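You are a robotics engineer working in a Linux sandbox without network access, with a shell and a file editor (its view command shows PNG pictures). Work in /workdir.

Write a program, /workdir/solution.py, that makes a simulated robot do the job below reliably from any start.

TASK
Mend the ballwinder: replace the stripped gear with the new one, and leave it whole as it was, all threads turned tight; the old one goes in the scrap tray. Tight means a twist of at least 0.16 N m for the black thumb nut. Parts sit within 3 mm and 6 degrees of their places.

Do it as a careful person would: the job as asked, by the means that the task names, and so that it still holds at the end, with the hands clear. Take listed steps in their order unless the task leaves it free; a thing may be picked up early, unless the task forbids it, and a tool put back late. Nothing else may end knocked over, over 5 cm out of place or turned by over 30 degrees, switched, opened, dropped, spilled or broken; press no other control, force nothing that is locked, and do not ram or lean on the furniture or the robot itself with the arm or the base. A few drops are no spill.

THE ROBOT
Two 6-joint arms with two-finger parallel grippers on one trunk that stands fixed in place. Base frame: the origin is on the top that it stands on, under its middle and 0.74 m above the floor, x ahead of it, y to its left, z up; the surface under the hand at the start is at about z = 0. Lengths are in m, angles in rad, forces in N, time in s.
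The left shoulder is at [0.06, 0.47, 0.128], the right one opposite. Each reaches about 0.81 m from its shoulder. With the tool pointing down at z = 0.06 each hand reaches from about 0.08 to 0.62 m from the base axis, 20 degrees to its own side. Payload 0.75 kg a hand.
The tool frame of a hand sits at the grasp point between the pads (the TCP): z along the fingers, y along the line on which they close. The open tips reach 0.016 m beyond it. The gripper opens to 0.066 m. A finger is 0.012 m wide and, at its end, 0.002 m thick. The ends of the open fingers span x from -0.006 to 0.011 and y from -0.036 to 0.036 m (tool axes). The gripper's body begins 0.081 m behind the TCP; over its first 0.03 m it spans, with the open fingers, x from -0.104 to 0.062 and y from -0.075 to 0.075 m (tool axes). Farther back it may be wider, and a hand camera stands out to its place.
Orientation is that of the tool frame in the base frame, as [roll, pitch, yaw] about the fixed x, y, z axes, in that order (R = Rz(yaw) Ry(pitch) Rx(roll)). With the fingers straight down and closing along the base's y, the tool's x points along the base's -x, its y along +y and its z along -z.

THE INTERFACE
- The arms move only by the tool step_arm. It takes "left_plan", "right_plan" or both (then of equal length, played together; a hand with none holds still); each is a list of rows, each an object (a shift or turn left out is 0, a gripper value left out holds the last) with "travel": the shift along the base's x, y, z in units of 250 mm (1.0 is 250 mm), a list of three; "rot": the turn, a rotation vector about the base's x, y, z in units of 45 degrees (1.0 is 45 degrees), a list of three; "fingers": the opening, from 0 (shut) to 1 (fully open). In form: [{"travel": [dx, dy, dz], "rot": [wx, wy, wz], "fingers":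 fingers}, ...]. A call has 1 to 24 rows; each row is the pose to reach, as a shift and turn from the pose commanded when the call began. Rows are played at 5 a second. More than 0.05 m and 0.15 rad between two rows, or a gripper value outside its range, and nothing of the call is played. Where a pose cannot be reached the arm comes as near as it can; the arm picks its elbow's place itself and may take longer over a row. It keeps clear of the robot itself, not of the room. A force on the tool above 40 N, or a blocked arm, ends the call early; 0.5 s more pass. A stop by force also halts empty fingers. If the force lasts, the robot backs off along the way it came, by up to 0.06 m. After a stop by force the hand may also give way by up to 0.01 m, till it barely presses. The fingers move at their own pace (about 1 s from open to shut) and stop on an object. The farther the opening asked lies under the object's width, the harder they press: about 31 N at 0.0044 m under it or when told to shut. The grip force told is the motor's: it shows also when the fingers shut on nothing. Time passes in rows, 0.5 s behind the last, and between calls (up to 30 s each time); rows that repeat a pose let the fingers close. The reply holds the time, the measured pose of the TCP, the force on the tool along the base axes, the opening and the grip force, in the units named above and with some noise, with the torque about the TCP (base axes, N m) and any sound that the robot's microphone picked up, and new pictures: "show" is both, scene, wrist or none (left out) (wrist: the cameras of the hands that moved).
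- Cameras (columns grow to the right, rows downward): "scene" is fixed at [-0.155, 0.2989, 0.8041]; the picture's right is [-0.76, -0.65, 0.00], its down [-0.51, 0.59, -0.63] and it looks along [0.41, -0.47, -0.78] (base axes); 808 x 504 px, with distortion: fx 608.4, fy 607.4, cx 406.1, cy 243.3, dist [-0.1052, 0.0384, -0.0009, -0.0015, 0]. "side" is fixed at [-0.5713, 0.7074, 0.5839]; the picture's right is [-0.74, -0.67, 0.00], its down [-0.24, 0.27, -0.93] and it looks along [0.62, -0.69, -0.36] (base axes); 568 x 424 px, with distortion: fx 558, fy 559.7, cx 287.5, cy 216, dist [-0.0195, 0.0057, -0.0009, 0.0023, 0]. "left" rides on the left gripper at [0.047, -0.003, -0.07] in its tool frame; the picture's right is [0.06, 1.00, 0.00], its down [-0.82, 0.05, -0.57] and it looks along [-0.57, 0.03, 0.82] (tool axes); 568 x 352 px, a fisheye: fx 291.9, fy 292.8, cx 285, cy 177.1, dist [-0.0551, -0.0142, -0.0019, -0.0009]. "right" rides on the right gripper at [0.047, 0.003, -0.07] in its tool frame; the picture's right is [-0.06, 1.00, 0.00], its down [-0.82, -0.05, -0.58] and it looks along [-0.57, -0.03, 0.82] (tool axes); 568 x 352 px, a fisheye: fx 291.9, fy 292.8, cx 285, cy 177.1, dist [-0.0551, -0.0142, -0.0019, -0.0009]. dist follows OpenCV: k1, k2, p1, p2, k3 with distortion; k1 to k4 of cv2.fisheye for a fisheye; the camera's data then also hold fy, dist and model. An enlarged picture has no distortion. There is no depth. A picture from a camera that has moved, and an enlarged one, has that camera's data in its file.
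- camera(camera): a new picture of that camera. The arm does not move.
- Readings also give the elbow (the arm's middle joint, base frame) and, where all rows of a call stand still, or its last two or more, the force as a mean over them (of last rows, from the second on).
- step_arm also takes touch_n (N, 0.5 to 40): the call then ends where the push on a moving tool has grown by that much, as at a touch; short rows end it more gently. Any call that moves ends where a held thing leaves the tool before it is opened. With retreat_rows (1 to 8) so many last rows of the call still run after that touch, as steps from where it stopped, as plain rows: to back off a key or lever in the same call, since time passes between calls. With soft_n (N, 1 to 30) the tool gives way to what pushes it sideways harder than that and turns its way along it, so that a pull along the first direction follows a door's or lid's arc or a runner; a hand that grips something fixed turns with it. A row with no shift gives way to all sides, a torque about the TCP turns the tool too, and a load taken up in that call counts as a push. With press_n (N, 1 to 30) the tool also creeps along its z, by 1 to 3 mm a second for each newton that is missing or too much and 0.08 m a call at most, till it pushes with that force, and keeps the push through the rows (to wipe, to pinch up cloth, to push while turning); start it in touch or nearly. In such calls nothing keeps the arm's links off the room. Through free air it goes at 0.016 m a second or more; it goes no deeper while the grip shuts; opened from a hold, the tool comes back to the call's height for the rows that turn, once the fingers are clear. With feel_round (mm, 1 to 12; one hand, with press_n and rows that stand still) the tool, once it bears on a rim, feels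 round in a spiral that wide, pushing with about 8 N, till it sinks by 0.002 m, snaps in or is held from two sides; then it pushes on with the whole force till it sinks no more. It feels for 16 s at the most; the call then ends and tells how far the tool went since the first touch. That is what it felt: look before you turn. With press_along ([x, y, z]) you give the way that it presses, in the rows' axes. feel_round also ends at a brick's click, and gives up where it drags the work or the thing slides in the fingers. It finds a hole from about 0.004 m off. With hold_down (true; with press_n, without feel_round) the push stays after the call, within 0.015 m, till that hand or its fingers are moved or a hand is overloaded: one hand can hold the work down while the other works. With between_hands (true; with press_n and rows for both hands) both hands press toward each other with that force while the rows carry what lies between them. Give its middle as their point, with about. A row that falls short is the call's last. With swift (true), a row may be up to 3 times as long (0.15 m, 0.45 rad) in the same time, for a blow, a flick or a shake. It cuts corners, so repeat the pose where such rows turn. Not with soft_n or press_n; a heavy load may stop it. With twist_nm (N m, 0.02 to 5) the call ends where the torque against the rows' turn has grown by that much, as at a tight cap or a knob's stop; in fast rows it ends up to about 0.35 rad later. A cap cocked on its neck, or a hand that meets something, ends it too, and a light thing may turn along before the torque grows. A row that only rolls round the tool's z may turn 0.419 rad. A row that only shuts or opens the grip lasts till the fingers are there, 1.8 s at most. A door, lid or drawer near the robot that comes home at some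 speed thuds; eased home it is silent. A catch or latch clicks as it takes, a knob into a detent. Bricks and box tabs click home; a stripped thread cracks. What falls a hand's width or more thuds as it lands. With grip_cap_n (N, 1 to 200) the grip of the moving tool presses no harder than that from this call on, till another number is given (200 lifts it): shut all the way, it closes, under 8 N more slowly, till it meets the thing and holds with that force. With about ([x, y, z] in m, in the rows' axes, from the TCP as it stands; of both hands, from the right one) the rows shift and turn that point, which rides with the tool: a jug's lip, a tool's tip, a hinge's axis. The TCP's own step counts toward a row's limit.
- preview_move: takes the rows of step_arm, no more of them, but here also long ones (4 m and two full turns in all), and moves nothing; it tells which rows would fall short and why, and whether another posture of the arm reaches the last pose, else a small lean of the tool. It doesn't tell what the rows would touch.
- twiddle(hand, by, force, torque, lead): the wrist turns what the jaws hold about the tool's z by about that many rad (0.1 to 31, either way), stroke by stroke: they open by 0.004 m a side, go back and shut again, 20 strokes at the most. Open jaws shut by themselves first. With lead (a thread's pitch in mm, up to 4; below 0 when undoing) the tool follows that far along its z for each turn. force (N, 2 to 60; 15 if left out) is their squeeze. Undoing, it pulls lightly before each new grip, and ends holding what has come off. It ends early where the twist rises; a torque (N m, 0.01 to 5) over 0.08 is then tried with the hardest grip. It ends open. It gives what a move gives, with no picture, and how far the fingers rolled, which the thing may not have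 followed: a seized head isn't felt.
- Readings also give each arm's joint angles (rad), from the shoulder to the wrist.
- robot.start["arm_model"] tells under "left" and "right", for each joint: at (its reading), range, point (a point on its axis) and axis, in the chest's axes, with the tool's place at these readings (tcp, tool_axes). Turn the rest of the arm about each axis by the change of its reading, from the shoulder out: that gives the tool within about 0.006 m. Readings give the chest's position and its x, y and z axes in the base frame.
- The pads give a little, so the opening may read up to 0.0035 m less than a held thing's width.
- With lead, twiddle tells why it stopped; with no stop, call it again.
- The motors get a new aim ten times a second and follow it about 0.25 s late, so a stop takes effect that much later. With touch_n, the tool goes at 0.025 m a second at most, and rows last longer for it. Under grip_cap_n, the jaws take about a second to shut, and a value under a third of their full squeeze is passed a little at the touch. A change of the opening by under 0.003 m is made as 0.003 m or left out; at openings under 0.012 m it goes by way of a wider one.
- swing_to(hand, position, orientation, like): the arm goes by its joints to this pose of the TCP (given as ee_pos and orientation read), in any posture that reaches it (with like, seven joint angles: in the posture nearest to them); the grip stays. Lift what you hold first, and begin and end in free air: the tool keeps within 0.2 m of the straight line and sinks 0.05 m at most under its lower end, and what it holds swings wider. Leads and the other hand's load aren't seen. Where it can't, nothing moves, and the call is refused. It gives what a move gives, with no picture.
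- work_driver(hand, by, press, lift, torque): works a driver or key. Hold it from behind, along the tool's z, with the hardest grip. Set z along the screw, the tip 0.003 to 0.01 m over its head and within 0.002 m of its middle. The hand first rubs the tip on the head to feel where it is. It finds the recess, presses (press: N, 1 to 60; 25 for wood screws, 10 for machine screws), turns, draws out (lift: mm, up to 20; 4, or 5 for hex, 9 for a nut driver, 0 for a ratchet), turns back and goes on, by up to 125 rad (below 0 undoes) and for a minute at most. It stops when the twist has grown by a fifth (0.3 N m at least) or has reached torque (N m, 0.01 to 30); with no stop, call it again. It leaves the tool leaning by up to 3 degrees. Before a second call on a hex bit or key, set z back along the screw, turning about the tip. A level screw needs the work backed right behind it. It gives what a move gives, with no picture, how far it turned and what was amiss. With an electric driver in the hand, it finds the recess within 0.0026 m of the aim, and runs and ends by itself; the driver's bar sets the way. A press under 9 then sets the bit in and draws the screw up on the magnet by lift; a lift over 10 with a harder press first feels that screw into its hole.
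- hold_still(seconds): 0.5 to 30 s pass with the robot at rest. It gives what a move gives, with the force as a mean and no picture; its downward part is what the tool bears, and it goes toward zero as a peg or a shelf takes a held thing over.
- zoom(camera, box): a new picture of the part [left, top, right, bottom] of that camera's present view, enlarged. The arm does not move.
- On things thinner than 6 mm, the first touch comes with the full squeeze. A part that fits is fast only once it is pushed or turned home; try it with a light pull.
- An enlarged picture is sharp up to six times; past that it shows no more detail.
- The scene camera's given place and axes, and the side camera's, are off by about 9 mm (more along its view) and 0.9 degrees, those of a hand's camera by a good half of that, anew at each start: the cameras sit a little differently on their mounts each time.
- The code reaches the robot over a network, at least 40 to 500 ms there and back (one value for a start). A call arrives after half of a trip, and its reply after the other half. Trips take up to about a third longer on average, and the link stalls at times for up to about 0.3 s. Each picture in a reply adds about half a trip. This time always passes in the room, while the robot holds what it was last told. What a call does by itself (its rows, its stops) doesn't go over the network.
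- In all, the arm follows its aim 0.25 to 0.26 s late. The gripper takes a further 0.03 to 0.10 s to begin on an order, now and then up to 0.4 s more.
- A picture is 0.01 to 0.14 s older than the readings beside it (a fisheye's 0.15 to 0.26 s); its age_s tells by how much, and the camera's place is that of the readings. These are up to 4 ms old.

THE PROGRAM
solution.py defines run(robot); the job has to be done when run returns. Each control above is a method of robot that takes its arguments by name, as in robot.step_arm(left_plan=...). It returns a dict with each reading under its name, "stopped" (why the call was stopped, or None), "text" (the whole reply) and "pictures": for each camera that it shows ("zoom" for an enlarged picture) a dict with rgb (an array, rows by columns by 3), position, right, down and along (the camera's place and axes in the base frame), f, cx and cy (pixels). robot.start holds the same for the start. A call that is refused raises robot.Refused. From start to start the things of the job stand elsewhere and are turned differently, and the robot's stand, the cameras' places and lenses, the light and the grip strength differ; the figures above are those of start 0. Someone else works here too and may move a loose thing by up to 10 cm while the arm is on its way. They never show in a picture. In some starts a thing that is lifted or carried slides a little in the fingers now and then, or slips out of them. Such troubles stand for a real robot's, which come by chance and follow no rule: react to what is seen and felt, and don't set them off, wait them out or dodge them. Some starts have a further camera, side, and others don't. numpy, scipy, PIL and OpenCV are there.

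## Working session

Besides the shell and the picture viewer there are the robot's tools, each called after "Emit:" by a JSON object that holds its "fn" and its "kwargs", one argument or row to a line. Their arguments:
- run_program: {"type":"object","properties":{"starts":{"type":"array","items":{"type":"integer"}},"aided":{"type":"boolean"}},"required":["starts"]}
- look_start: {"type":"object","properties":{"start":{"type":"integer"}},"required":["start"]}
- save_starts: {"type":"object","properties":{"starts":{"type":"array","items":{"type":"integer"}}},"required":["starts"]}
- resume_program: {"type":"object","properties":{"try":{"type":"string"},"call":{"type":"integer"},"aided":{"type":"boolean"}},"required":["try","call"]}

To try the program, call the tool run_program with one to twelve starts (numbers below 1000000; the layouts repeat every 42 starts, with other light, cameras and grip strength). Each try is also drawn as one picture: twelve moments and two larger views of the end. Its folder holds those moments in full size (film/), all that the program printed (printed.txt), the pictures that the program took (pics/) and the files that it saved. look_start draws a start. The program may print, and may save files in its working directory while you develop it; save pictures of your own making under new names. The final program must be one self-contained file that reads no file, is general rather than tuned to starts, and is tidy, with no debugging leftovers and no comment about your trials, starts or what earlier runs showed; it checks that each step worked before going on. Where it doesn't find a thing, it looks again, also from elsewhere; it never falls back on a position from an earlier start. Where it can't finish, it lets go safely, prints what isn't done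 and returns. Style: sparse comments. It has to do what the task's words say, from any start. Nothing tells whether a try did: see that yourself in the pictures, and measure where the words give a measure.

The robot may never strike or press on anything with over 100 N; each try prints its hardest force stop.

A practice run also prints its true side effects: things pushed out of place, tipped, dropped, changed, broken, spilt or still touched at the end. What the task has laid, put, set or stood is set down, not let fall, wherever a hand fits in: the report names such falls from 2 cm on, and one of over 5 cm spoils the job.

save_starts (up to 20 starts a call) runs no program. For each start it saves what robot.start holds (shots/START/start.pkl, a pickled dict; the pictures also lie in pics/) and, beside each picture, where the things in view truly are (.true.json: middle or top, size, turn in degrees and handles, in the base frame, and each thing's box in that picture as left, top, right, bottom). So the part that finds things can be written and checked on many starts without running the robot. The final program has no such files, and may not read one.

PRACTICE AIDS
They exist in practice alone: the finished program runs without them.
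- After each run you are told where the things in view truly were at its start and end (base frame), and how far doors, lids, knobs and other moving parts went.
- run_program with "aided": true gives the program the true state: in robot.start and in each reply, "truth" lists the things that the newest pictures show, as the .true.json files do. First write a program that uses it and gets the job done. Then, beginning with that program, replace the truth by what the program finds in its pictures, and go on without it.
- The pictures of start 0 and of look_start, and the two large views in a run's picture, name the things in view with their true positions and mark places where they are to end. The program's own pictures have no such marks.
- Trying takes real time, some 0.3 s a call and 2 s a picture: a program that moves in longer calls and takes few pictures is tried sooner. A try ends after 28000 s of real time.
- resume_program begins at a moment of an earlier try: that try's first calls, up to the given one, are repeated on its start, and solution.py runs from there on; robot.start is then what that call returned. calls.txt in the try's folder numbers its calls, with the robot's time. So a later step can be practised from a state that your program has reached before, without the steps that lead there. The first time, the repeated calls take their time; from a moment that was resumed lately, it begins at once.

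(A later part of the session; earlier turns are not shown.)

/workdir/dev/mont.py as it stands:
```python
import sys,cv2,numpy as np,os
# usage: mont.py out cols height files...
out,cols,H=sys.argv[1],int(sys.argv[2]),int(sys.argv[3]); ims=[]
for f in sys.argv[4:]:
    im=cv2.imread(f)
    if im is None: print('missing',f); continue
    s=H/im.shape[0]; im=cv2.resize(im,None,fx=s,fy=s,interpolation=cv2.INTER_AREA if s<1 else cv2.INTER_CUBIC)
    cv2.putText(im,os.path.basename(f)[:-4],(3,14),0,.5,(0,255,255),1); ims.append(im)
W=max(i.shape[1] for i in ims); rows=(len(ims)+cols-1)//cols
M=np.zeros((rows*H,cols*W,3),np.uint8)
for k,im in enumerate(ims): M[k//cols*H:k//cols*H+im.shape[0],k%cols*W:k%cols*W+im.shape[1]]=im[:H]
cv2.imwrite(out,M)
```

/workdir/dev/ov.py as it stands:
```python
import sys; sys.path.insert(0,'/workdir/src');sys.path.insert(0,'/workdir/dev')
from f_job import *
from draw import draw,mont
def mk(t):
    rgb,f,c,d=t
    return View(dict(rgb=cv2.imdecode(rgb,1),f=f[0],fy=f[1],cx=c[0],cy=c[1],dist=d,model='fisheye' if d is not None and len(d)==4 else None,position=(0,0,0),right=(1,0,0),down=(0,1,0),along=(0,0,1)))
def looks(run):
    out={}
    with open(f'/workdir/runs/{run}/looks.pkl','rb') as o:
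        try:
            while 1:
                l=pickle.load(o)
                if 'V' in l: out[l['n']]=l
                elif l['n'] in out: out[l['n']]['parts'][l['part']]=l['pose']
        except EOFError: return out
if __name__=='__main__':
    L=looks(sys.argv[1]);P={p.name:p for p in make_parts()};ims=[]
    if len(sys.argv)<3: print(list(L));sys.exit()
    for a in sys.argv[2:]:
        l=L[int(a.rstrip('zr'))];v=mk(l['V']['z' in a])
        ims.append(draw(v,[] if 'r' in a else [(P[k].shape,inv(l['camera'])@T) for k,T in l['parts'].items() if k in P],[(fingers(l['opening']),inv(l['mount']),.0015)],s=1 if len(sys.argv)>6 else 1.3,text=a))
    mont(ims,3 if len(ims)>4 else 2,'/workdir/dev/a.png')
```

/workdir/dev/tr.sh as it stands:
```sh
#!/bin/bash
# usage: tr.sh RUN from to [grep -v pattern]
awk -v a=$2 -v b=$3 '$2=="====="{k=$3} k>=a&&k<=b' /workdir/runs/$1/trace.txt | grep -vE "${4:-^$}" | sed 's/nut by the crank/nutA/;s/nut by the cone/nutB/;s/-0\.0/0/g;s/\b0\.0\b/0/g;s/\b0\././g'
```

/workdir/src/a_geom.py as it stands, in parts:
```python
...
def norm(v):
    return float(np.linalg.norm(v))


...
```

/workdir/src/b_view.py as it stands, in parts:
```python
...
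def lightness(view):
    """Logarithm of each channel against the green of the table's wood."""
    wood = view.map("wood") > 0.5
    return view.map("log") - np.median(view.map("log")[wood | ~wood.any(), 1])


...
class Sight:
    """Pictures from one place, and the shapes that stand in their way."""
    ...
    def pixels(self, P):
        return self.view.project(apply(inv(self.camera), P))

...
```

Emit:
{"fn": "run_program", "kwargs": {
  "starts": [0,22,35],
  "aided": true
}}

```text
start 0: the program ran to its end; ended at 711 s after 670 calls; force stops 0; side effects: none; picture: runs/029_start0/film.png
truly, at the start (base frame, m): large drive gear middle [0.14, 0.097, 0.035], turned -90.0 degrees; spindle pinion middle [0.14, 0.009, 0.035], turned -90.0 degrees; new gear middle [0.114, -0.157, 0.01], turned -24.0 degrees; bridge plate middle [0.14, 0.05, 0.042], turned -90.0 degrees; black thumb nut middle [0.14, 0.15, 0.052], turned -90.0 degrees; black thumb nut middle [0.14, -0.05, 0.052], turned -90.0 degrees; ballwinder crank middle [0.119, 0.097, 0.073], turned -90.0 degrees; winding cone middle [0.14, 0.009, 0.094], turned -90.0 degrees; stripped gear middle [0.14, 0.041, 0.028], turned -90.0 degrees; scrap tray top [0.249, -0.297, 0.004], turned -79.0 degrees; leaflet middle [0.445, 0.062, 0.133], turned -74.0 degrees; ballwinder base middle [0.14, 0.05, 0.029], turned -90.0 degrees; scrap tray middle [0.249, -0.297, 0.013], turned -79.0 degrees
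truly, at the end (base frame, m): large drive gear middle [0.137, 0.091, 0.035], turned -92.0 degrees; spindle pinion middle [0.136, 0.003, 0.035], turned -91.0 degrees; new gear middle [0.114, -0.157, 0.01], turned -24.0 degrees; bridge plate middle [0.237, 0.125, 0.003], turned -91.0 degrees; black thumb nut middle [0.175, 0.212, 0.008], turned 155.0 degrees; black thumb nut middle [0.233, -0.031, 0.008], turned 109.0 degrees; ballwinder crank middle [0.107, 0.174, 0.026], turned -2.0 degrees; winding cone middle [0.252, -0.111, 0.045], turned 15.0 degrees; stripped gear middle [0.25, -0.295, 0.014], turned -145.0 degrees; scrap tray top [0.249, -0.297, 0.004], turned -79.0 degrees; scrap tray middle [0.249, -0.297, 0.013], turned -79.0 degrees; ballwinder base middle [0.136, 0.043, 0.029], turned -91.0 degrees; leaflet middle [0.445, 0.062, 0.133], turned -74.0 degrees
Setback: the cone isn't where it was.
Setback: the cone isn't where it was.
Setback: the cone isn't where it was.
Setback: the cone isn't where it was.
Setback: the cone isn't where it was.
Setback: the cone isn't where it was.
FAILED in 7 fit the new gear Trouble('too many setbacks')
real 1092

start 22: the program ran to its end; ended at 1050 s after 987 calls; force stops 0; side effects: none; picture: runs/029_start22/film.png
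truly, at the start (base frame, m): large drive gear middle [0.11, -0.147, 0.035], turned 90.0 degrees; spindle pinion middle [0.11, -0.059, 0.035], turned 90.0 degrees; new gear middle [0.162, 0.06, 0.01], turned 35.0 degrees; bridge plate middle [0.11, -0.1, 0.042], turned 90.0 degrees; black thumb nut middle [0.11, -0.2, 0.052], turned 90.0 degrees; black thumb nut middle [0.11, 0.0, 0.052], turned 90.0 degrees; ballwinder crank middle [0.131, -0.147, 0.073], turned 90.0 degrees; winding cone middle [0.11, -0.059, 0.094], turned 90.0 degrees; stripped gear middle [0.11, -0.091, 0.028], turned 90.0 degrees; scrap tray top [0.209, 0.235, 0.004], turned 73.0 degrees; ballwinder base middle [0.11, -0.1, 0.029], turned 90.0 degrees; scrap tray middle [0.209, 0.235, 0.013], turned 73.0 degrees
truly, at the end (base frame, m): large drive gear middle [0.104, -0.158, 0.035], turned 94.0 degrees; spindle pinion middle [0.097, -0.07, 0.035], turned 91.0 degrees; new gear middle [0.1, -0.102, 0.028], turned -164.0 degrees; bridge plate middle [0.101, -0.111, 0.042], turned 94.0 degrees; black thumb nut middle [0.16, -0.354, 0.008], turned -32.0 degrees; black thumb nut middle [0.201, -0.006, 0.008], turned -117.0 degrees; ballwinder crank middle [0.078, -0.245, 0.026], turned -173.0 degrees; winding cone middle [0.087, 0.118, 0.045], turned -43.0 degrees; stripped gear middle [0.22, 0.228, 0.014], turned 159.0 degrees; scrap tray top [0.209, 0.235, 0.004], turned 73.0 degrees; scrap tray middle [0.209, 0.235, 0.013], turned 73.0 degrees; ballwinder base middle [0.101, -0.111, 0.029], turned 94.0 degrees
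Setback: the left arm was stopped on its way.
Setback: the nut by the crank isn't where it was.
Setback: the nut by the crank is nowhere to be seen.
Setback: the right arm was stopped on its way.
Setback: the right arm was stopped on its way.
Setback: the right arm was stopped on its way.
Setback: the right arm was stopped on its way.
FAILED in 9 tighten the nut by the crank Trouble('too many setbacks')
real 1592

start 35: the program ran to its end; ended at 799 s after 701 calls; force stops 0; side effects: none; picture: runs/029_start35/film.png
truly, at the start (base frame, m): large drive gear middle [0.11, -0.147, 0.035], turned 90.0 degrees; spindle pinion middle [0.11, -0.059, 0.035], turned 90.0 degrees; new gear middle [0.249, -0.006, 0.01], turned 31.0 degrees; bridge plate middle [0.11, -0.1, 0.042], turned 90.0 degrees; black thumb nut middle [0.11, -0.2, 0.052], turned 90.0 degrees; black thumb nut middle [0.11, 0.0, 0.052], turned 90.0 degrees; ballwinder crank middle [0.131, -0.147, 0.073], turned 90.0 degrees; winding cone middle [0.11, -0.059, 0.094], turned 90.0 degrees; stripped gear middle [0.11, -0.091, 0.028], turned 90.0 degrees; scrap tray top [0.047, 0.232, 0.004], turned -147.0 degrees; ballwinder base middle [0.11, -0.1, 0.029], turned 90.0 degrees
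truly, at the end (base frame, m): large drive gear middle [0.109, -0.149, 0.035], turned 91.0 degrees; spindle pinion middle [0.11, -0.061, 0.035], turned 89.0 degrees; new gear middle [0.249, -0.006, 0.01], turned 31.0 degrees; bridge plate middle [0.109, -0.102, 0.042], turned 90.0 degrees; black thumb nut middle [0.14, -0.27, 0.008], turned -46.0 degrees; black thumb nut middle [0.208, 0.049, 0.008], turned -118.0 degrees; ballwinder crank middle [0.075, -0.231, 0.026], turned -179.0 degrees; winding cone middle [0.145, 0.095, 0.045], turned -31.0 degrees; stripped gear middle [0.109, -0.093, 0.028], turned 90.0 degrees; scrap tray top [0.047, 0.232, 0.004], turned -147.0 degrees; scrap tray middle [0.047, 0.232, 0.013], turned -147.0 degrees; ballwinder base middle [0.109, -0.102, 0.029], turned 90.0 degrees
Setback: the nut by the crank is nowhere to be seen.
Setback: the right arm was stopped on its way.
Setback: the right arm was stopped on its way.
Setback: the right arm was stopped on its way.
Setback: the right arm was stopped on its way.
Setback: the right arm was stopped on its way.
FAILED in 5 take off the bridge Trouble('too many setbacks')
real 1203
```

```bash
cd /workdir; bash dev/tr.sh 029_start0 7 7 | head -40 | cut -c1-170; echo; grep -E "wood|GONE|tray share" runs/029_start*/trace.txt | cut -c6-80 | head -60
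```

```text
564 ===== 7 fit the new gear t=592 real=935
565 wood nutA .28
565 wood nutB .40
565 wood stripped gear .23
565 route right [104.0 -151.2 120.0] roll -.1 lack 0 z [145.1 145.1]
570 wood cone .60
570 GONE cone
570 look r [-.1 -1.9 -.9 .1 -.1 -.1] [-.3 .3 -.1] .73
570 locate new gear [5.7 -4.9 .9 .1 -.1 -.6] .94 .90 True true-est [-2 -.7 -.5] tilt 0
570 SETBACK the cone isn't where it was
572 route right [140.0 -291.4 250.0] roll .2 lack 0 z [155.8 250.0]
575 wood nutA .28
575 wood nutB .41
575 route right [219.4 -167.3 125.0] roll 0 lack 0 z [254.4 125.0]
580 look r [.3 .4 0 0 -.1 -.1] [-.3 .1 0] .95
580 spot cone [.2 -.2 -.6 .1 0 -14.8] tilt 0 1.44 .69 true-est [-1.3 -2.5 -.6] tilt 0
580 spot cone [.2 -.2 -.6 .1 0 -14.8] tilt 0 1.43 .69 true-est [-1.3 -2.5 -.6] tilt 0
580 spot cone [.2 -.2 -.6 .1 0 -14.8] tilt 0 1.37 .69 true-est [-1.3 -2.5 -.6] tilt 0
580 locate cone [0 0 0 0 0 0] .00 .00 False true-est [111 118.7 -52] tilt 0
580 route right [234.8 -138.7 105.1] roll 0 lack 0 z [125.1 125.1]
585 look r [.2 .1 -.2 -.1 0 -.1] [-.1 .1 0] .84
585 spot cone [.7 .9 .1 .9 -.6 0] tilt 1 1.46 .68 true-est [-1.3 -2.8 -.7] tilt 0
585 spot cone [.7 .9 .1 .9 -.6 0] tilt 1 1.44 .67 true-est [-1.3 -2.8 -.7] tilt 0
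585 spot cone [-12.1 -10.3 27.4 45.8 110.9 92.7] tilt 100 1.07 .19 true-est [19.8 -21.4 24.9] tilt 0
585 locate cone [0 0 0 0 0 0] .00 .00 False true-est [111 118.7 -52] tilt 0
585 route right [109.7 -156.1 120.0] roll -.1 lack 1 z [123.0 123.0]
590 wood cone .79
590 GONE cone
590 look r [-.2 -.9 -.3 .1 0 0] [0 .3 -.1] .74
590 locate new gear [-.5 .2 .3 0 0 0] .95 .90 True true-est [-2.2 -.7 -.8] tilt 0
590 SETBACK the cone isn't where it was
592 route right [140.0 -291.4 250.0] roll .2 lack 0 z [162.2 250.0]
595 wood nutA .27
595 wood nutB .41
595 route right [219.9 -167.3 125.0] roll 0 lack 0 z [254.7 125.0]
600 look r [.4 .3 -.1 0 -.1 -.1] [-.2 .1 0] .95
600 spot cone [-1.1 -.6 -.1 -.9 .7 0] tilt 0 1.44 .69 true-est [-1.3 -2.7 -.5] tilt 0
600 spot cone [-1.1 -.6 -.1 -.9 .7 0] tilt 0 1.43 .69 true-est [-1.3 -2.7 -.6] tilt 0
600 spot cone [-1.1 -.6 -.1 -.9 .7 0] tilt 0 1.38 .69 true-est [-1.3 -2.7 -.5] tilt 0
600 locate cone [0 0 0 0 0 0] .00 .00 False true-est [111 118.7 -52] tilt 0

029_start0/trace.txt:226 wood cone 0.36
029_start0/trace.txt:256 wood cone 0.28
029_start0/trace.txt:317 wood nut by the cone 0.40
029_start0/trace.txt:454 wood nut by the crank 0.27
029_start0/trace.txt:454 wood nut by the cone 0.40
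029_start0/trace.txt:473 wood cone 0.25
029_start0/trace.txt:506 wood nut by the crank 0.29
029_start0/trace.txt:506 wood nut by the cone 0.41
029_start0/trace.txt:549 tray share 0.96
029_start0/trace.txt:565 wood nut by the crank 0.28
029_start0/trace.txt:565 wood nut by the cone 0.40
029_start0/trace.txt:565 wood stripped gear 0.23
029_start0/trace.txt:570 wood cone 0.60
029_start0/trace.txt:570 GONE cone
029_start0/trace.txt:575 wood nut by the crank 0.28
029_start0/trace.txt:575 wood nut by the cone 0.41
029_start0/trace.txt:590 wood cone 0.79
029_start0/trace.txt:590 GONE cone
029_start0/trace.txt:595 wood nut by the crank 0.27
029_start0/trace.txt:595 wood nut by the cone 0.41
029_start0/trace.txt:610 wood cone 0.65
029_start0/trace.txt:610 GONE cone
029_start0/trace.txt:615 wood nut by the crank 0.28
029_start0/trace.txt:615 wood nut by the cone 0.40
029_start0/trace.txt:630 wood cone 0.68
029_start0/trace.txt:630 GONE cone
029_start0/trace.txt:635 wood nut by the crank 0.28
029_start0/trace.txt:635 wood nut by the cone 0.41
029_start0/trace.txt:650 wood cone 0.61
029_start0/trace.txt:650 GONE cone
029_start0/trace.txt:655 wood nut by the crank 0.27
029_start0/trace.txt:655 wood nut by the cone 0.39
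029_start0/trace.txt:670 wood cone 0.73
029_start0/trace.txt:670 GONE cone
029_start22/trace.txt:325 wood nut by the cone 0.31
029_start22/trace.txt:334 wood nut by the cone 0.28
029_start22/trace.txt:401 wood crank 0.51
029_start22/trace.txt:532 wood cone 0.44
029_start22/trace.txt:534 wood crank 0.50
029_start22/trace.txt:534 wood nut by the crank 0.21
029_start22/trace.txt:534 wood nut by the cone 0.29
029_start22/trace.txt:586 wood crank 0.37
029_start22/trace.txt:586 wood nut by the crank 0.26
029_start22/trace.txt:586 wood nut by the cone 0.27
029_start22/trace.txt:626 tray share 0.77
029_start22/trace.txt:641 wood crank 0.50
029_start22/trace.txt:641 wood nut by the cone 0.28
029_start22/trace.txt:641 wood stripped gear 0.30
029_start22/trace.txt:708 wood crank 0.51
029_start22/trace.txt:708 wood nut by the crank 0.20
029_start22/trace.txt:851 wood crank 0.50
029_start22/trace.txt:851 wood nut by the crank 0.20
029_start22/trace.txt:861 wood crank 0.50
029_start22/trace.txt:861 wood nut by the cone 0.27
029_start22/trace.txt:861 wood stripped gear 0.25
029_start22/trace.txt:968 wood crank 0.50
029_start22/trace.txt:968 wood nut by the cone 0.28
029_start22/trace.txt:968 wood stripped gear 0.27
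029_start22/trace.txt:974 wood crank 0.50
029_start22/trace.txt:974 wood nut by the cone 0.28
```

```bash
cd /workdir; grep -B6 -A3 -m1 SETBACK runs/029_start22/trace.txt | cut -c1-250;  bash dev/tr.sh 029_start22 9 9 | head -70 | cut -c1-200
```

```text
323 locate nut by the cone [-0.1 -0.0 0.2 -0.1 0.1 0.1] 0.92 0.88 True true-est [0.6 1.6 -0.8] tilt 0
324 ===== 3 take off the crank t=354 real=595
325 wood nut by the cone 0.31
325 route left [99.0 -31.8 88.1] roll 2.7 lack 0 z [252.2 208.1]
326 !! step_arm left hand out of reach, approached as far as the arm can: row 20 (row 20: the arm would meet the other arm; short by 0.02 m and 0.017 rad)
327 !! step_arm left hand out of reach, approached as far as the arm can: row 1 (row 1: the arm would meet the other arm; short by 0.02 m and 0.0 rad)
327 SETBACK the left arm was stopped on its way
327 route left [140.0 291.5 250.0] roll -0.2 lack 0 z [244.3 250.0]
331 route right [140.0 -291.3 250.0] roll 0.2 lack 0 z [80.5 250.0]
334 wood nut by the cone 0.28
850 ===== 9 tighten the nutA t=891 real=1407
851 wood crank .50
851 wood nutA .20
851 route right [141.6 -278.7 65.5] roll .9 lack 0 z [105.5 105.5]
856 look r [-.2 -.7 .8 -.1 -.1 .2] [.4 .6 0] .77
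856 locate nutA [1.9 29.9 1.6 0 0 0] .04 .11 False true-est [-104.4 -10 -2.7] tilt 0
856 locate nutA [0 0 0 0 0 0] .00 .00 False true-est [-74.7 -13.9 -1] tilt 0
856 SETBACK the nutA isn't where it was
858 route right [140.0 -291.3 250.0] roll .2 lack 0 z [106.7 250.0]
861 wood crank .50
861 wood nutB .27
861 wood stripped gear .25
861 route right [117.8 -338.0 125.0] roll 0 lack 0 z [250.7 125.0]
866 look r [-.1 -.3 0 .1 0 0] [0 .1 0] .78
866 spot nutA [-43.7 -90.0 10.5 0 -113.7 111.7] tilt 90 .89 .18 true-est [19.1 -66.3 -4.2] tilt 0
866 spot nutA [-38.3 -91.9 10.5 -14.2 -107.6 102.1] tilt 90 .87 .19 true-est [20.6 -62.8 -4.2] tilt 0
866 spot nutA [-48.7 -105.0 10.5 -88.6 -11.6 -11.1] tilt 90 .87 .07 true-est [19.6 -69.5 -4.2] tilt 0
866 locate nutA [.1 -.1 -13.4 .2 .1 0] .12 .00 False true-est [-146.4 -41.8 -33.9] tilt 0
866 route right [140.0 -291.3 250.0] roll .2 lack 0 z [125.7 250.0]
870 route right [113.3 -409.8 132.2] roll 0 lack 0 z [247.8 132.2]
875 look r no winder
875 spot nutA [-72.3 -19.5 0 0 0 -120.0] tilt 90 .62 .07 true-est [21.1 -142.1 -4.2] tilt 0
875 locate nutA [0 0 0 0 0 0] .00 .00 False true-est [-146.5 -41.9 -47.3] tilt 0
875 route right [73.3 -304.7 170.0] roll 0 lack 0 z [132.5 170.0]
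880 look r [.2 -.5 1.0 0 .1 0] [-.1 .3 0] .79
880 route right [120.2 -402.6 132.7] roll 0 lack 0 z [170.7 132.7]
885 look r no winder
885 spot nutA [.1 .8 0 0 0 -30.0] tilt 90 .70 .09 true-est [19.1 -138.2 -4.2] tilt 0
885 spot nutA [-13.0 6.9 0 0 0 -135.0] tilt 90 .72 .07 true-est [19.7 -142.2 -4.2] tilt 0
885 spot nutA [-3.7 7.2 -12.2 -41.8 100.8 100.8] tilt 0 .68 .06 true-est [19.6 -140.2 .7] tilt 0
885 locate nutA [0 0 0 0 0 0] .00 .00 False true-est [-146.5 -41.9 -47.3] tilt 0
885 route right [73.3 -304.7 170.0] roll 0 lack 0 z [131.2 170.0]
890 look r [.3 -.3 .8 0 0 0] [-.2 .2 0] .78
890 route right [120.0 -402.4 132.7] roll 0 lack 0 z [170.0 132.7]
895 look r no winder
895 spot nutA [-8.0 15.0 0 0 0 -165.0] tilt 90 .70 .13 true-est [17.5 -140.3 -4.2] tilt 0
895 spot nutA [-.6 .3 0 0 0 0] tilt 90 .70 .07 true-est [19 -138.6 -4.2] tilt 0
895 spot nutA [-13.1 6.0 0 0 0 -105.0] tilt 90 .71 .06 true-est [20.1 -141.9 -4.2] tilt 0
895 locate nutA [0 0 0 0 0 0] .00 .00 False true-est [-146.5 -41.9 -47.3] tilt 0
895 route right [190.4 -289.0 170.0] roll 0 lack 0 z [132.1 170.0]
900 look r [-.4 .1 .4 .2 -.1 0] [0 -.1 0] .70
900 route right [190.4 -289.0 170.0] roll 0 lack 0 z [169.4 170.0]
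904 look r [0 0 0 0 -.1 0] [0 0 0] .72
904 route right [75.3 -196.0 170.0] roll 0 lack 0 z [171.4 170.0]
909 look r [.9 1.0 1.8 -.5 .7 0] [-.5 -.5 0] .74
909 route right [201.9 -187.2 170.0] roll 0 lack 0 z [171.2 170.0]
914 look r [-.3 .5 -.2 .1 -.2 -.1] [.1 -.3 0] .70
914 route right [140.0 -291.3 250.0] roll .2 lack 0 z [167.1 250.0]
916 route left [76.2 113.7 170.0] roll 0 lack 0 z [251.0 170.0]
921 look l [.1 .2 .3 .1 0 .1] [-.2 0 0] .71
921 route left [140.0 291.5 250.0] roll -.2 lack 0 z [165.8 250.0]
923 route right [119.7 -399.3 132.4] roll 0 lack 0 z [251.2 132.4]
928 look r no winder
928 spot nutA [139.7 -139.5 0 0 0 -150.0] tilt 90 .72 .14 true-est [154.9 -19.8 -4.2] tilt 0
928 spot nutA [-4.7 -8.7 0 0 0 60.0] tilt 90 .73 .07 true-est [18.8 -141.4 -4.2] tilt 0
928 spot nutA [130.6 -144.6 0 0 0 150.0] tilt 90 .73 .06 true-est [156.1 -22.7 -4.2] tilt 0
928 locate nutA [0 0 0 0 0 0] .00 .00 False true-est [-146.5 -41.9 -47.3] tilt 0
928 route right [140.0 -291.3 250.0] roll .2 lack 0 z [133.3 250.0]
930 route left [207.9 107.5 170.0] roll 0 lack 0 z [249.7 170.0]
935 look l [.6 -.4 -.1 0 -.1 .1] [-.2 -.3 0] .70
935 route left [140.0 291.5 250.0] roll -.2 lack 0 z [167.4 250.0]
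937 route right [120.0 -398.8 132.1] roll 0 lack 0 z [250.5 132.1]
942 look r no winder
942 spot nutA [-15.4 9.2 0 0 0 -165.0] tilt 90 .76 .14 true-est [150.8 -21.7 -4.2] tilt 0
942 spot nutA [-135.9 141.2 0 0 0 135.0] tilt 90 .72 .14 true-est [15.3 -137.9 -4.2] tilt 0
942 spot nutA [-131.1 124.7 0 0 0 -45.0] tilt 90 .73 .11 true-est [17.8 -137.2 -4.2] tilt 0
942 locate nutA [0 0 0 0 0 0] .00 .00 False true-est [-146.5 -41.9 -47.3] tilt 0
942 route right [140.0 -291.3 250.0] roll .2 lack 0 z [131.6 250.0]
944 route left [74.0 273.6 170.0] roll 0 lack 0 z [251.6 170.0]
949 look l [.2 .5 -.4 -.1 -.1 .1] [-.2 .1 .1] .74
```

```bash
cd /workdir; python dev/ov.py 029_start22 856 866 875 880 900 885; cp dev/a.png dev/b.png; python dev/ov.py 029_start0 570 590 549 549z; tail -32 runs/029_start22/trace.txt | head -20 | cut -c1-260; bash dev/tr.sh 029_start35 5 5 | head -24 | cut -c1-200
```

```text
968 route right [92.6 -483.1 125.0] roll -0.0 lack 0 z [248.8 125.0]
969 !! step_arm right hand out of reach, approached as far as the arm can: row 10 (row 10: the arm would meet the robot's body; short by 0.005 m and 0.035 rad)
969 SETBACK the right arm was stopped on its way
971 route right [140.0 -291.3 250.0] roll 0.2 lack 0 z [201.7 250.0]
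974 wood crank 0.50
974 wood nut by the cone 0.28
974 wood stripped gear 0.26
974 route right [92.6 -483.1 125.0] roll -0.0 lack 0 z [248.1 125.0]
975 !! step_arm right hand out of reach, approached as far as the arm can: row 11 (row 11: the arm would meet the robot's body; short by 0.011 m and 0.087 rad)
975 SETBACK the right arm was stopped on its way
977 route right [140.0 -291.3 250.0] roll 0.2 lack 0 z [198.7 250.0]
980 wood crank 0.49
980 wood nut by the cone 0.29
980 wood stripped gear 0.27
980 route right [92.6 -483.1 125.0] roll -0.0 lack 0 z [247.8 125.0]
981 !! step_arm right hand out of reach, approached as far as the arm can: row 11 (row 11: the arm would meet the robot's body; short by 0.013 m and 0.087 rad)
981 SETBACK the right arm was stopped on its way
983 route right [140.0 -291.3 250.0] roll 0.2 lack 0 z [201.6 250.0]
986 wood crank 0.50
986 wood nut by the cone 0.27
556 ===== 5 take off the bridge t=625 real=1005
557 wood cone .20
557 wood crank .52
557 wood nutB .52
557 wood new gear .37
557 route right [113.9 -330.5 125.0] roll 0 lack 0 z [44.8 125.0]
562 wood cone .30
562 look r [-.2 .4 -.1 -.1 0 0] [0 -.5 0] .77
562 locate nutA [-1.0 .1 4.3 0 -.8 0] .17 .00 False true-est [-68 -32.2 -51.6] tilt 0
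562 route right [140.0 -291.3 250.0] roll .2 lack 0 z [124.9 250.0]
565 route right [116.7 -316.4 132.3] roll 0 lack 0 z [248.1 132.3]
570 wood cone .31
570 look r [.2 .1 0 -.1 0 0] [-.1 -.1 0] .72
570 locate nutA [0 -.1 -9.1 .1 0 0] .15 .00 False true-est [-67.9 -31 -38.2] tilt 0
571 route right [72.3 -353.7 137.2] roll 0 lack 0 z [132.5 137.2]
576 wood cone .26
576 look r [-.7 -1.3 1.7 -.1 .3 -.1] [-.4 1.4 -.3] .76
576 spot nutA [-131.3 -125.9 11.6 -78.6 -45.5 23.4] tilt 90 .70 .01 true-est [129.4 -131.4 -4.2] tilt 0
576 spot nutA [-129.3 -123.6 11.6 -72.8 -56.0 35.1] tilt 90 .65 .02 true-est [128.6 -130.6 -4.2] tilt 0
576 locate nutA [.1 -.1 -13.8 .2 0 0] .21 .00 False true-est [-67.8 -30.9 -33.5] tilt 0
576 route right [73.3 -304.7 170.0] roll 0 lack 0 z [138.9 170.0]
581 wood cone .27
581 look r [.3 .4 1.8 -.2 .2 -.1] [-.2 -.1 0] .72
581 route right [73.3 -304.7 170.0] roll 0 lack 0 z [170.5 170.0]
```

View /workdir/dev/b.png

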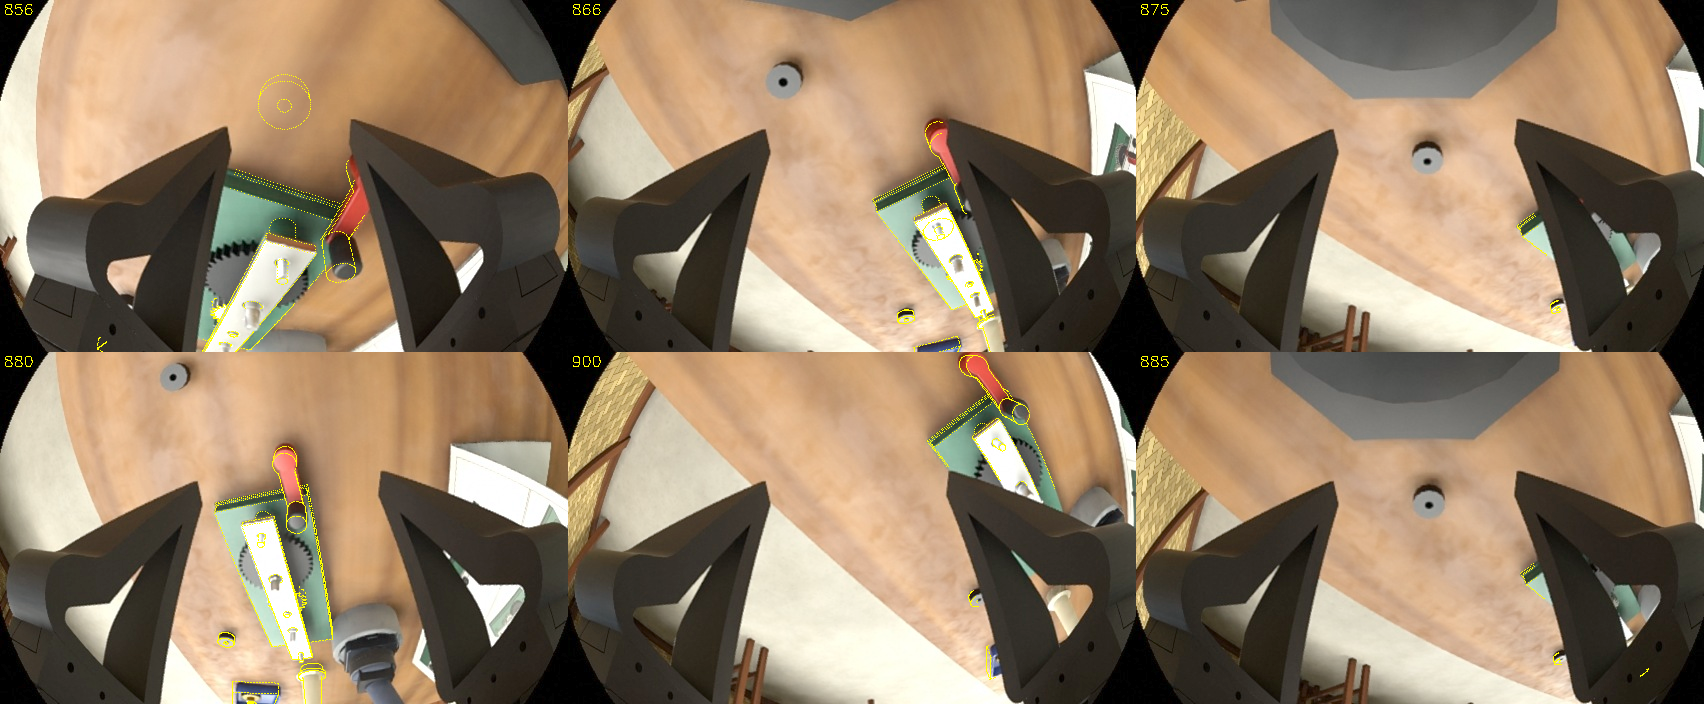

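View /workdir/dev/a.png

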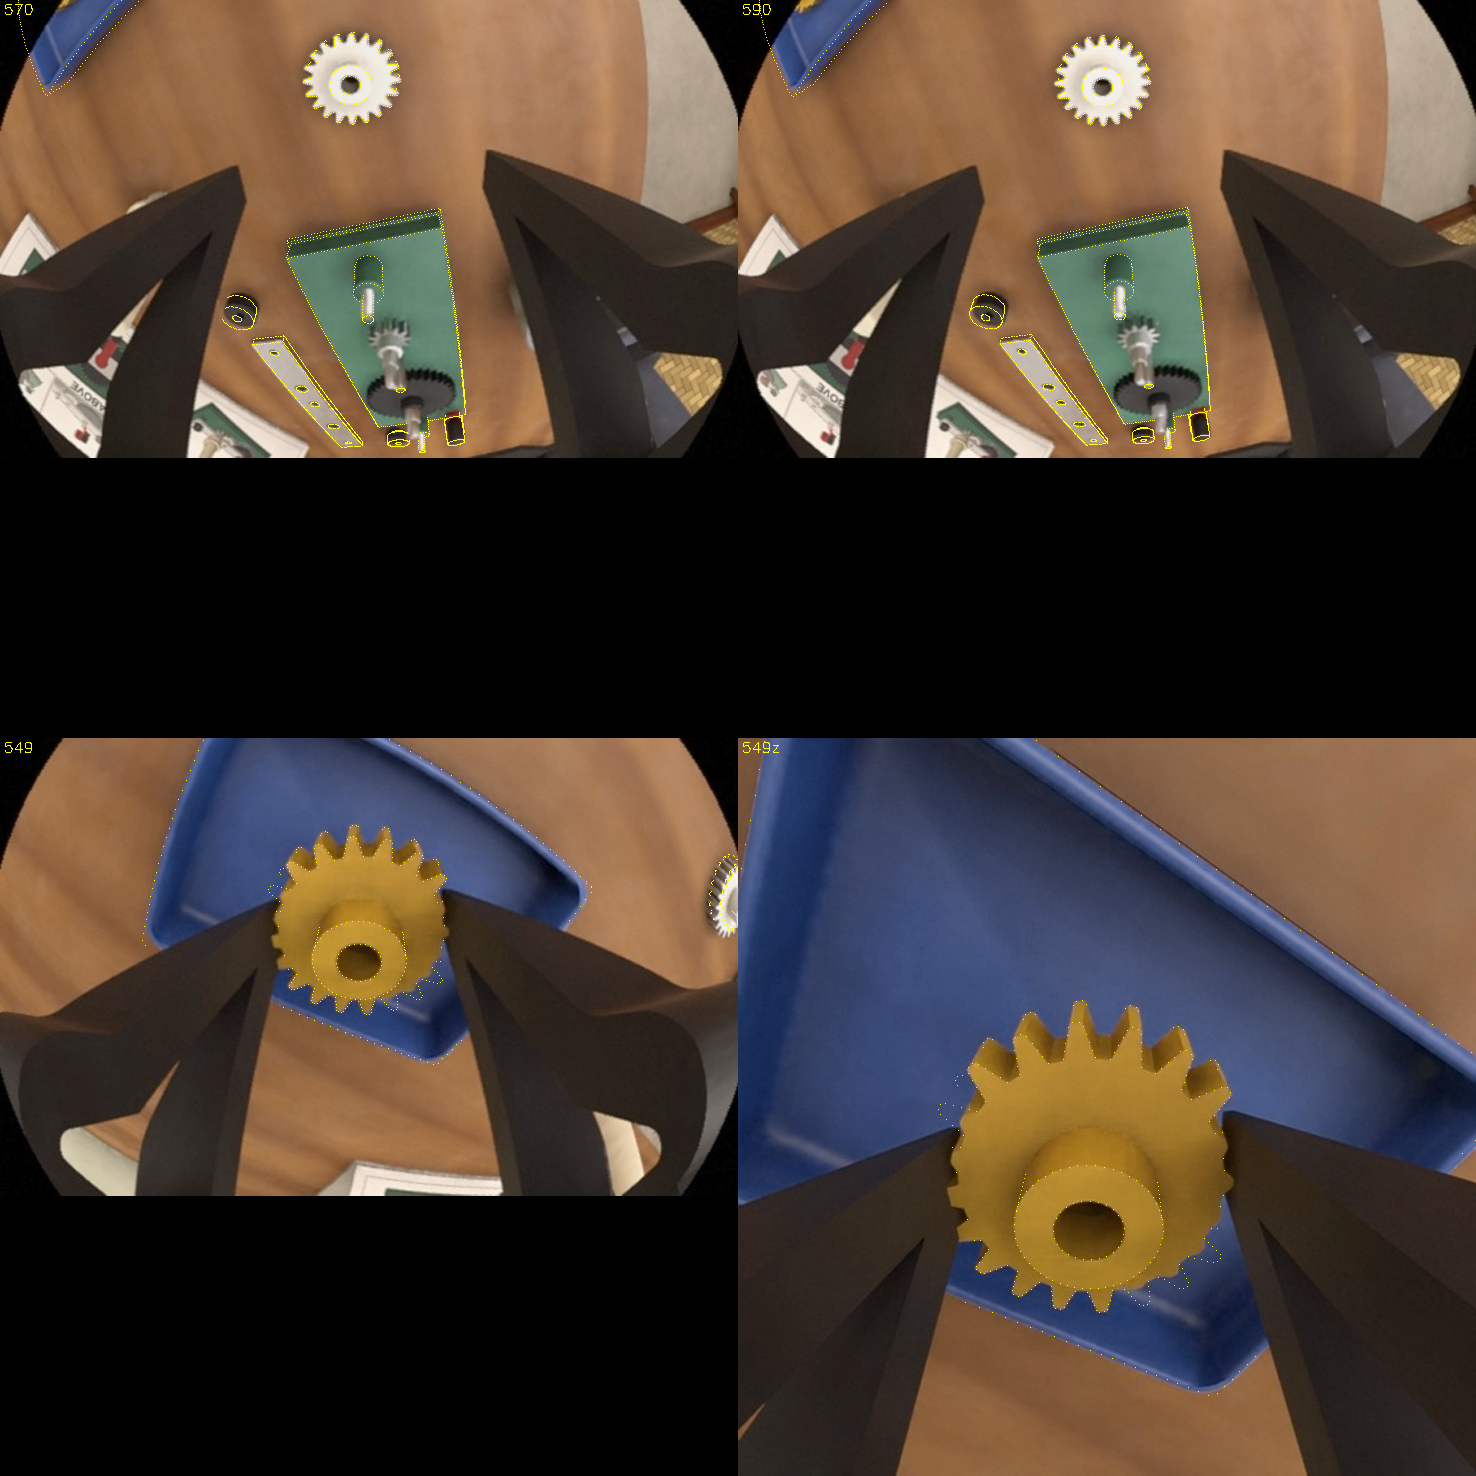

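```bash
cd /workdir; python - <<'EOF'
import sys;sys.path.insert(0,'dev')
from ov import *
L=looks('029_start22')
l=L[875];v=mk(l['V'][0]);s=Sight([v],l['camera'])
for z in (0,0.02):
    G=GRID+(0,0,z);uv=s.pixels(G)
    for px in ((1353-1136,98),(1470-1136,97),(1272-1136,30),(1556-1136,29)):
        d=np.linalg.norm(uv-px,axis=-1);i=np.unravel_index(d.argmin(),d.shape);print(z,px,(G[i]-(0.06,-0.47,0)).round(3))
print(v.rgb[157:163,281:286].mean((0,1)), np.median(v.rgb[v.map('wood')>.5],0), lightness(v)[160,283])
EOF
python dev/mont.py dev/a.png 2 420 runs/029_start22/pics/$(ls runs/029_start22/pics | grep scene.png | tail -1) shots/22/pics/*scene.png; ls runs/029_start22/pics | head
```

```text
0 (217, 98) [0.108 0.038 0.   ]
0 (334, 97) [0.044 0.102 0.   ]
0 (136, 30) [ 0.104 -0.05   0.   ]
0 (420, 29) [-0.044  0.106  0.   ]
0.02 (217, 98) [0.1   0.038 0.02 ]
0.02 (334, 97) [0.04  0.094 0.02 ]
0.02 (136, 30) [ 0.096 -0.042  0.02 ]
0.02 (420, 29) [-0.04   0.098  0.02 ]
[155.46666 156.2     154.53334] [194. 143.  96.] [0.07829571 0.0814538  0.07906199]
000_left.json
000_left.png
000_right.json
000_right.png
000_scene.json
000_scene.png
000_side.json
000_side.png
005_left.json
005_left.png
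```

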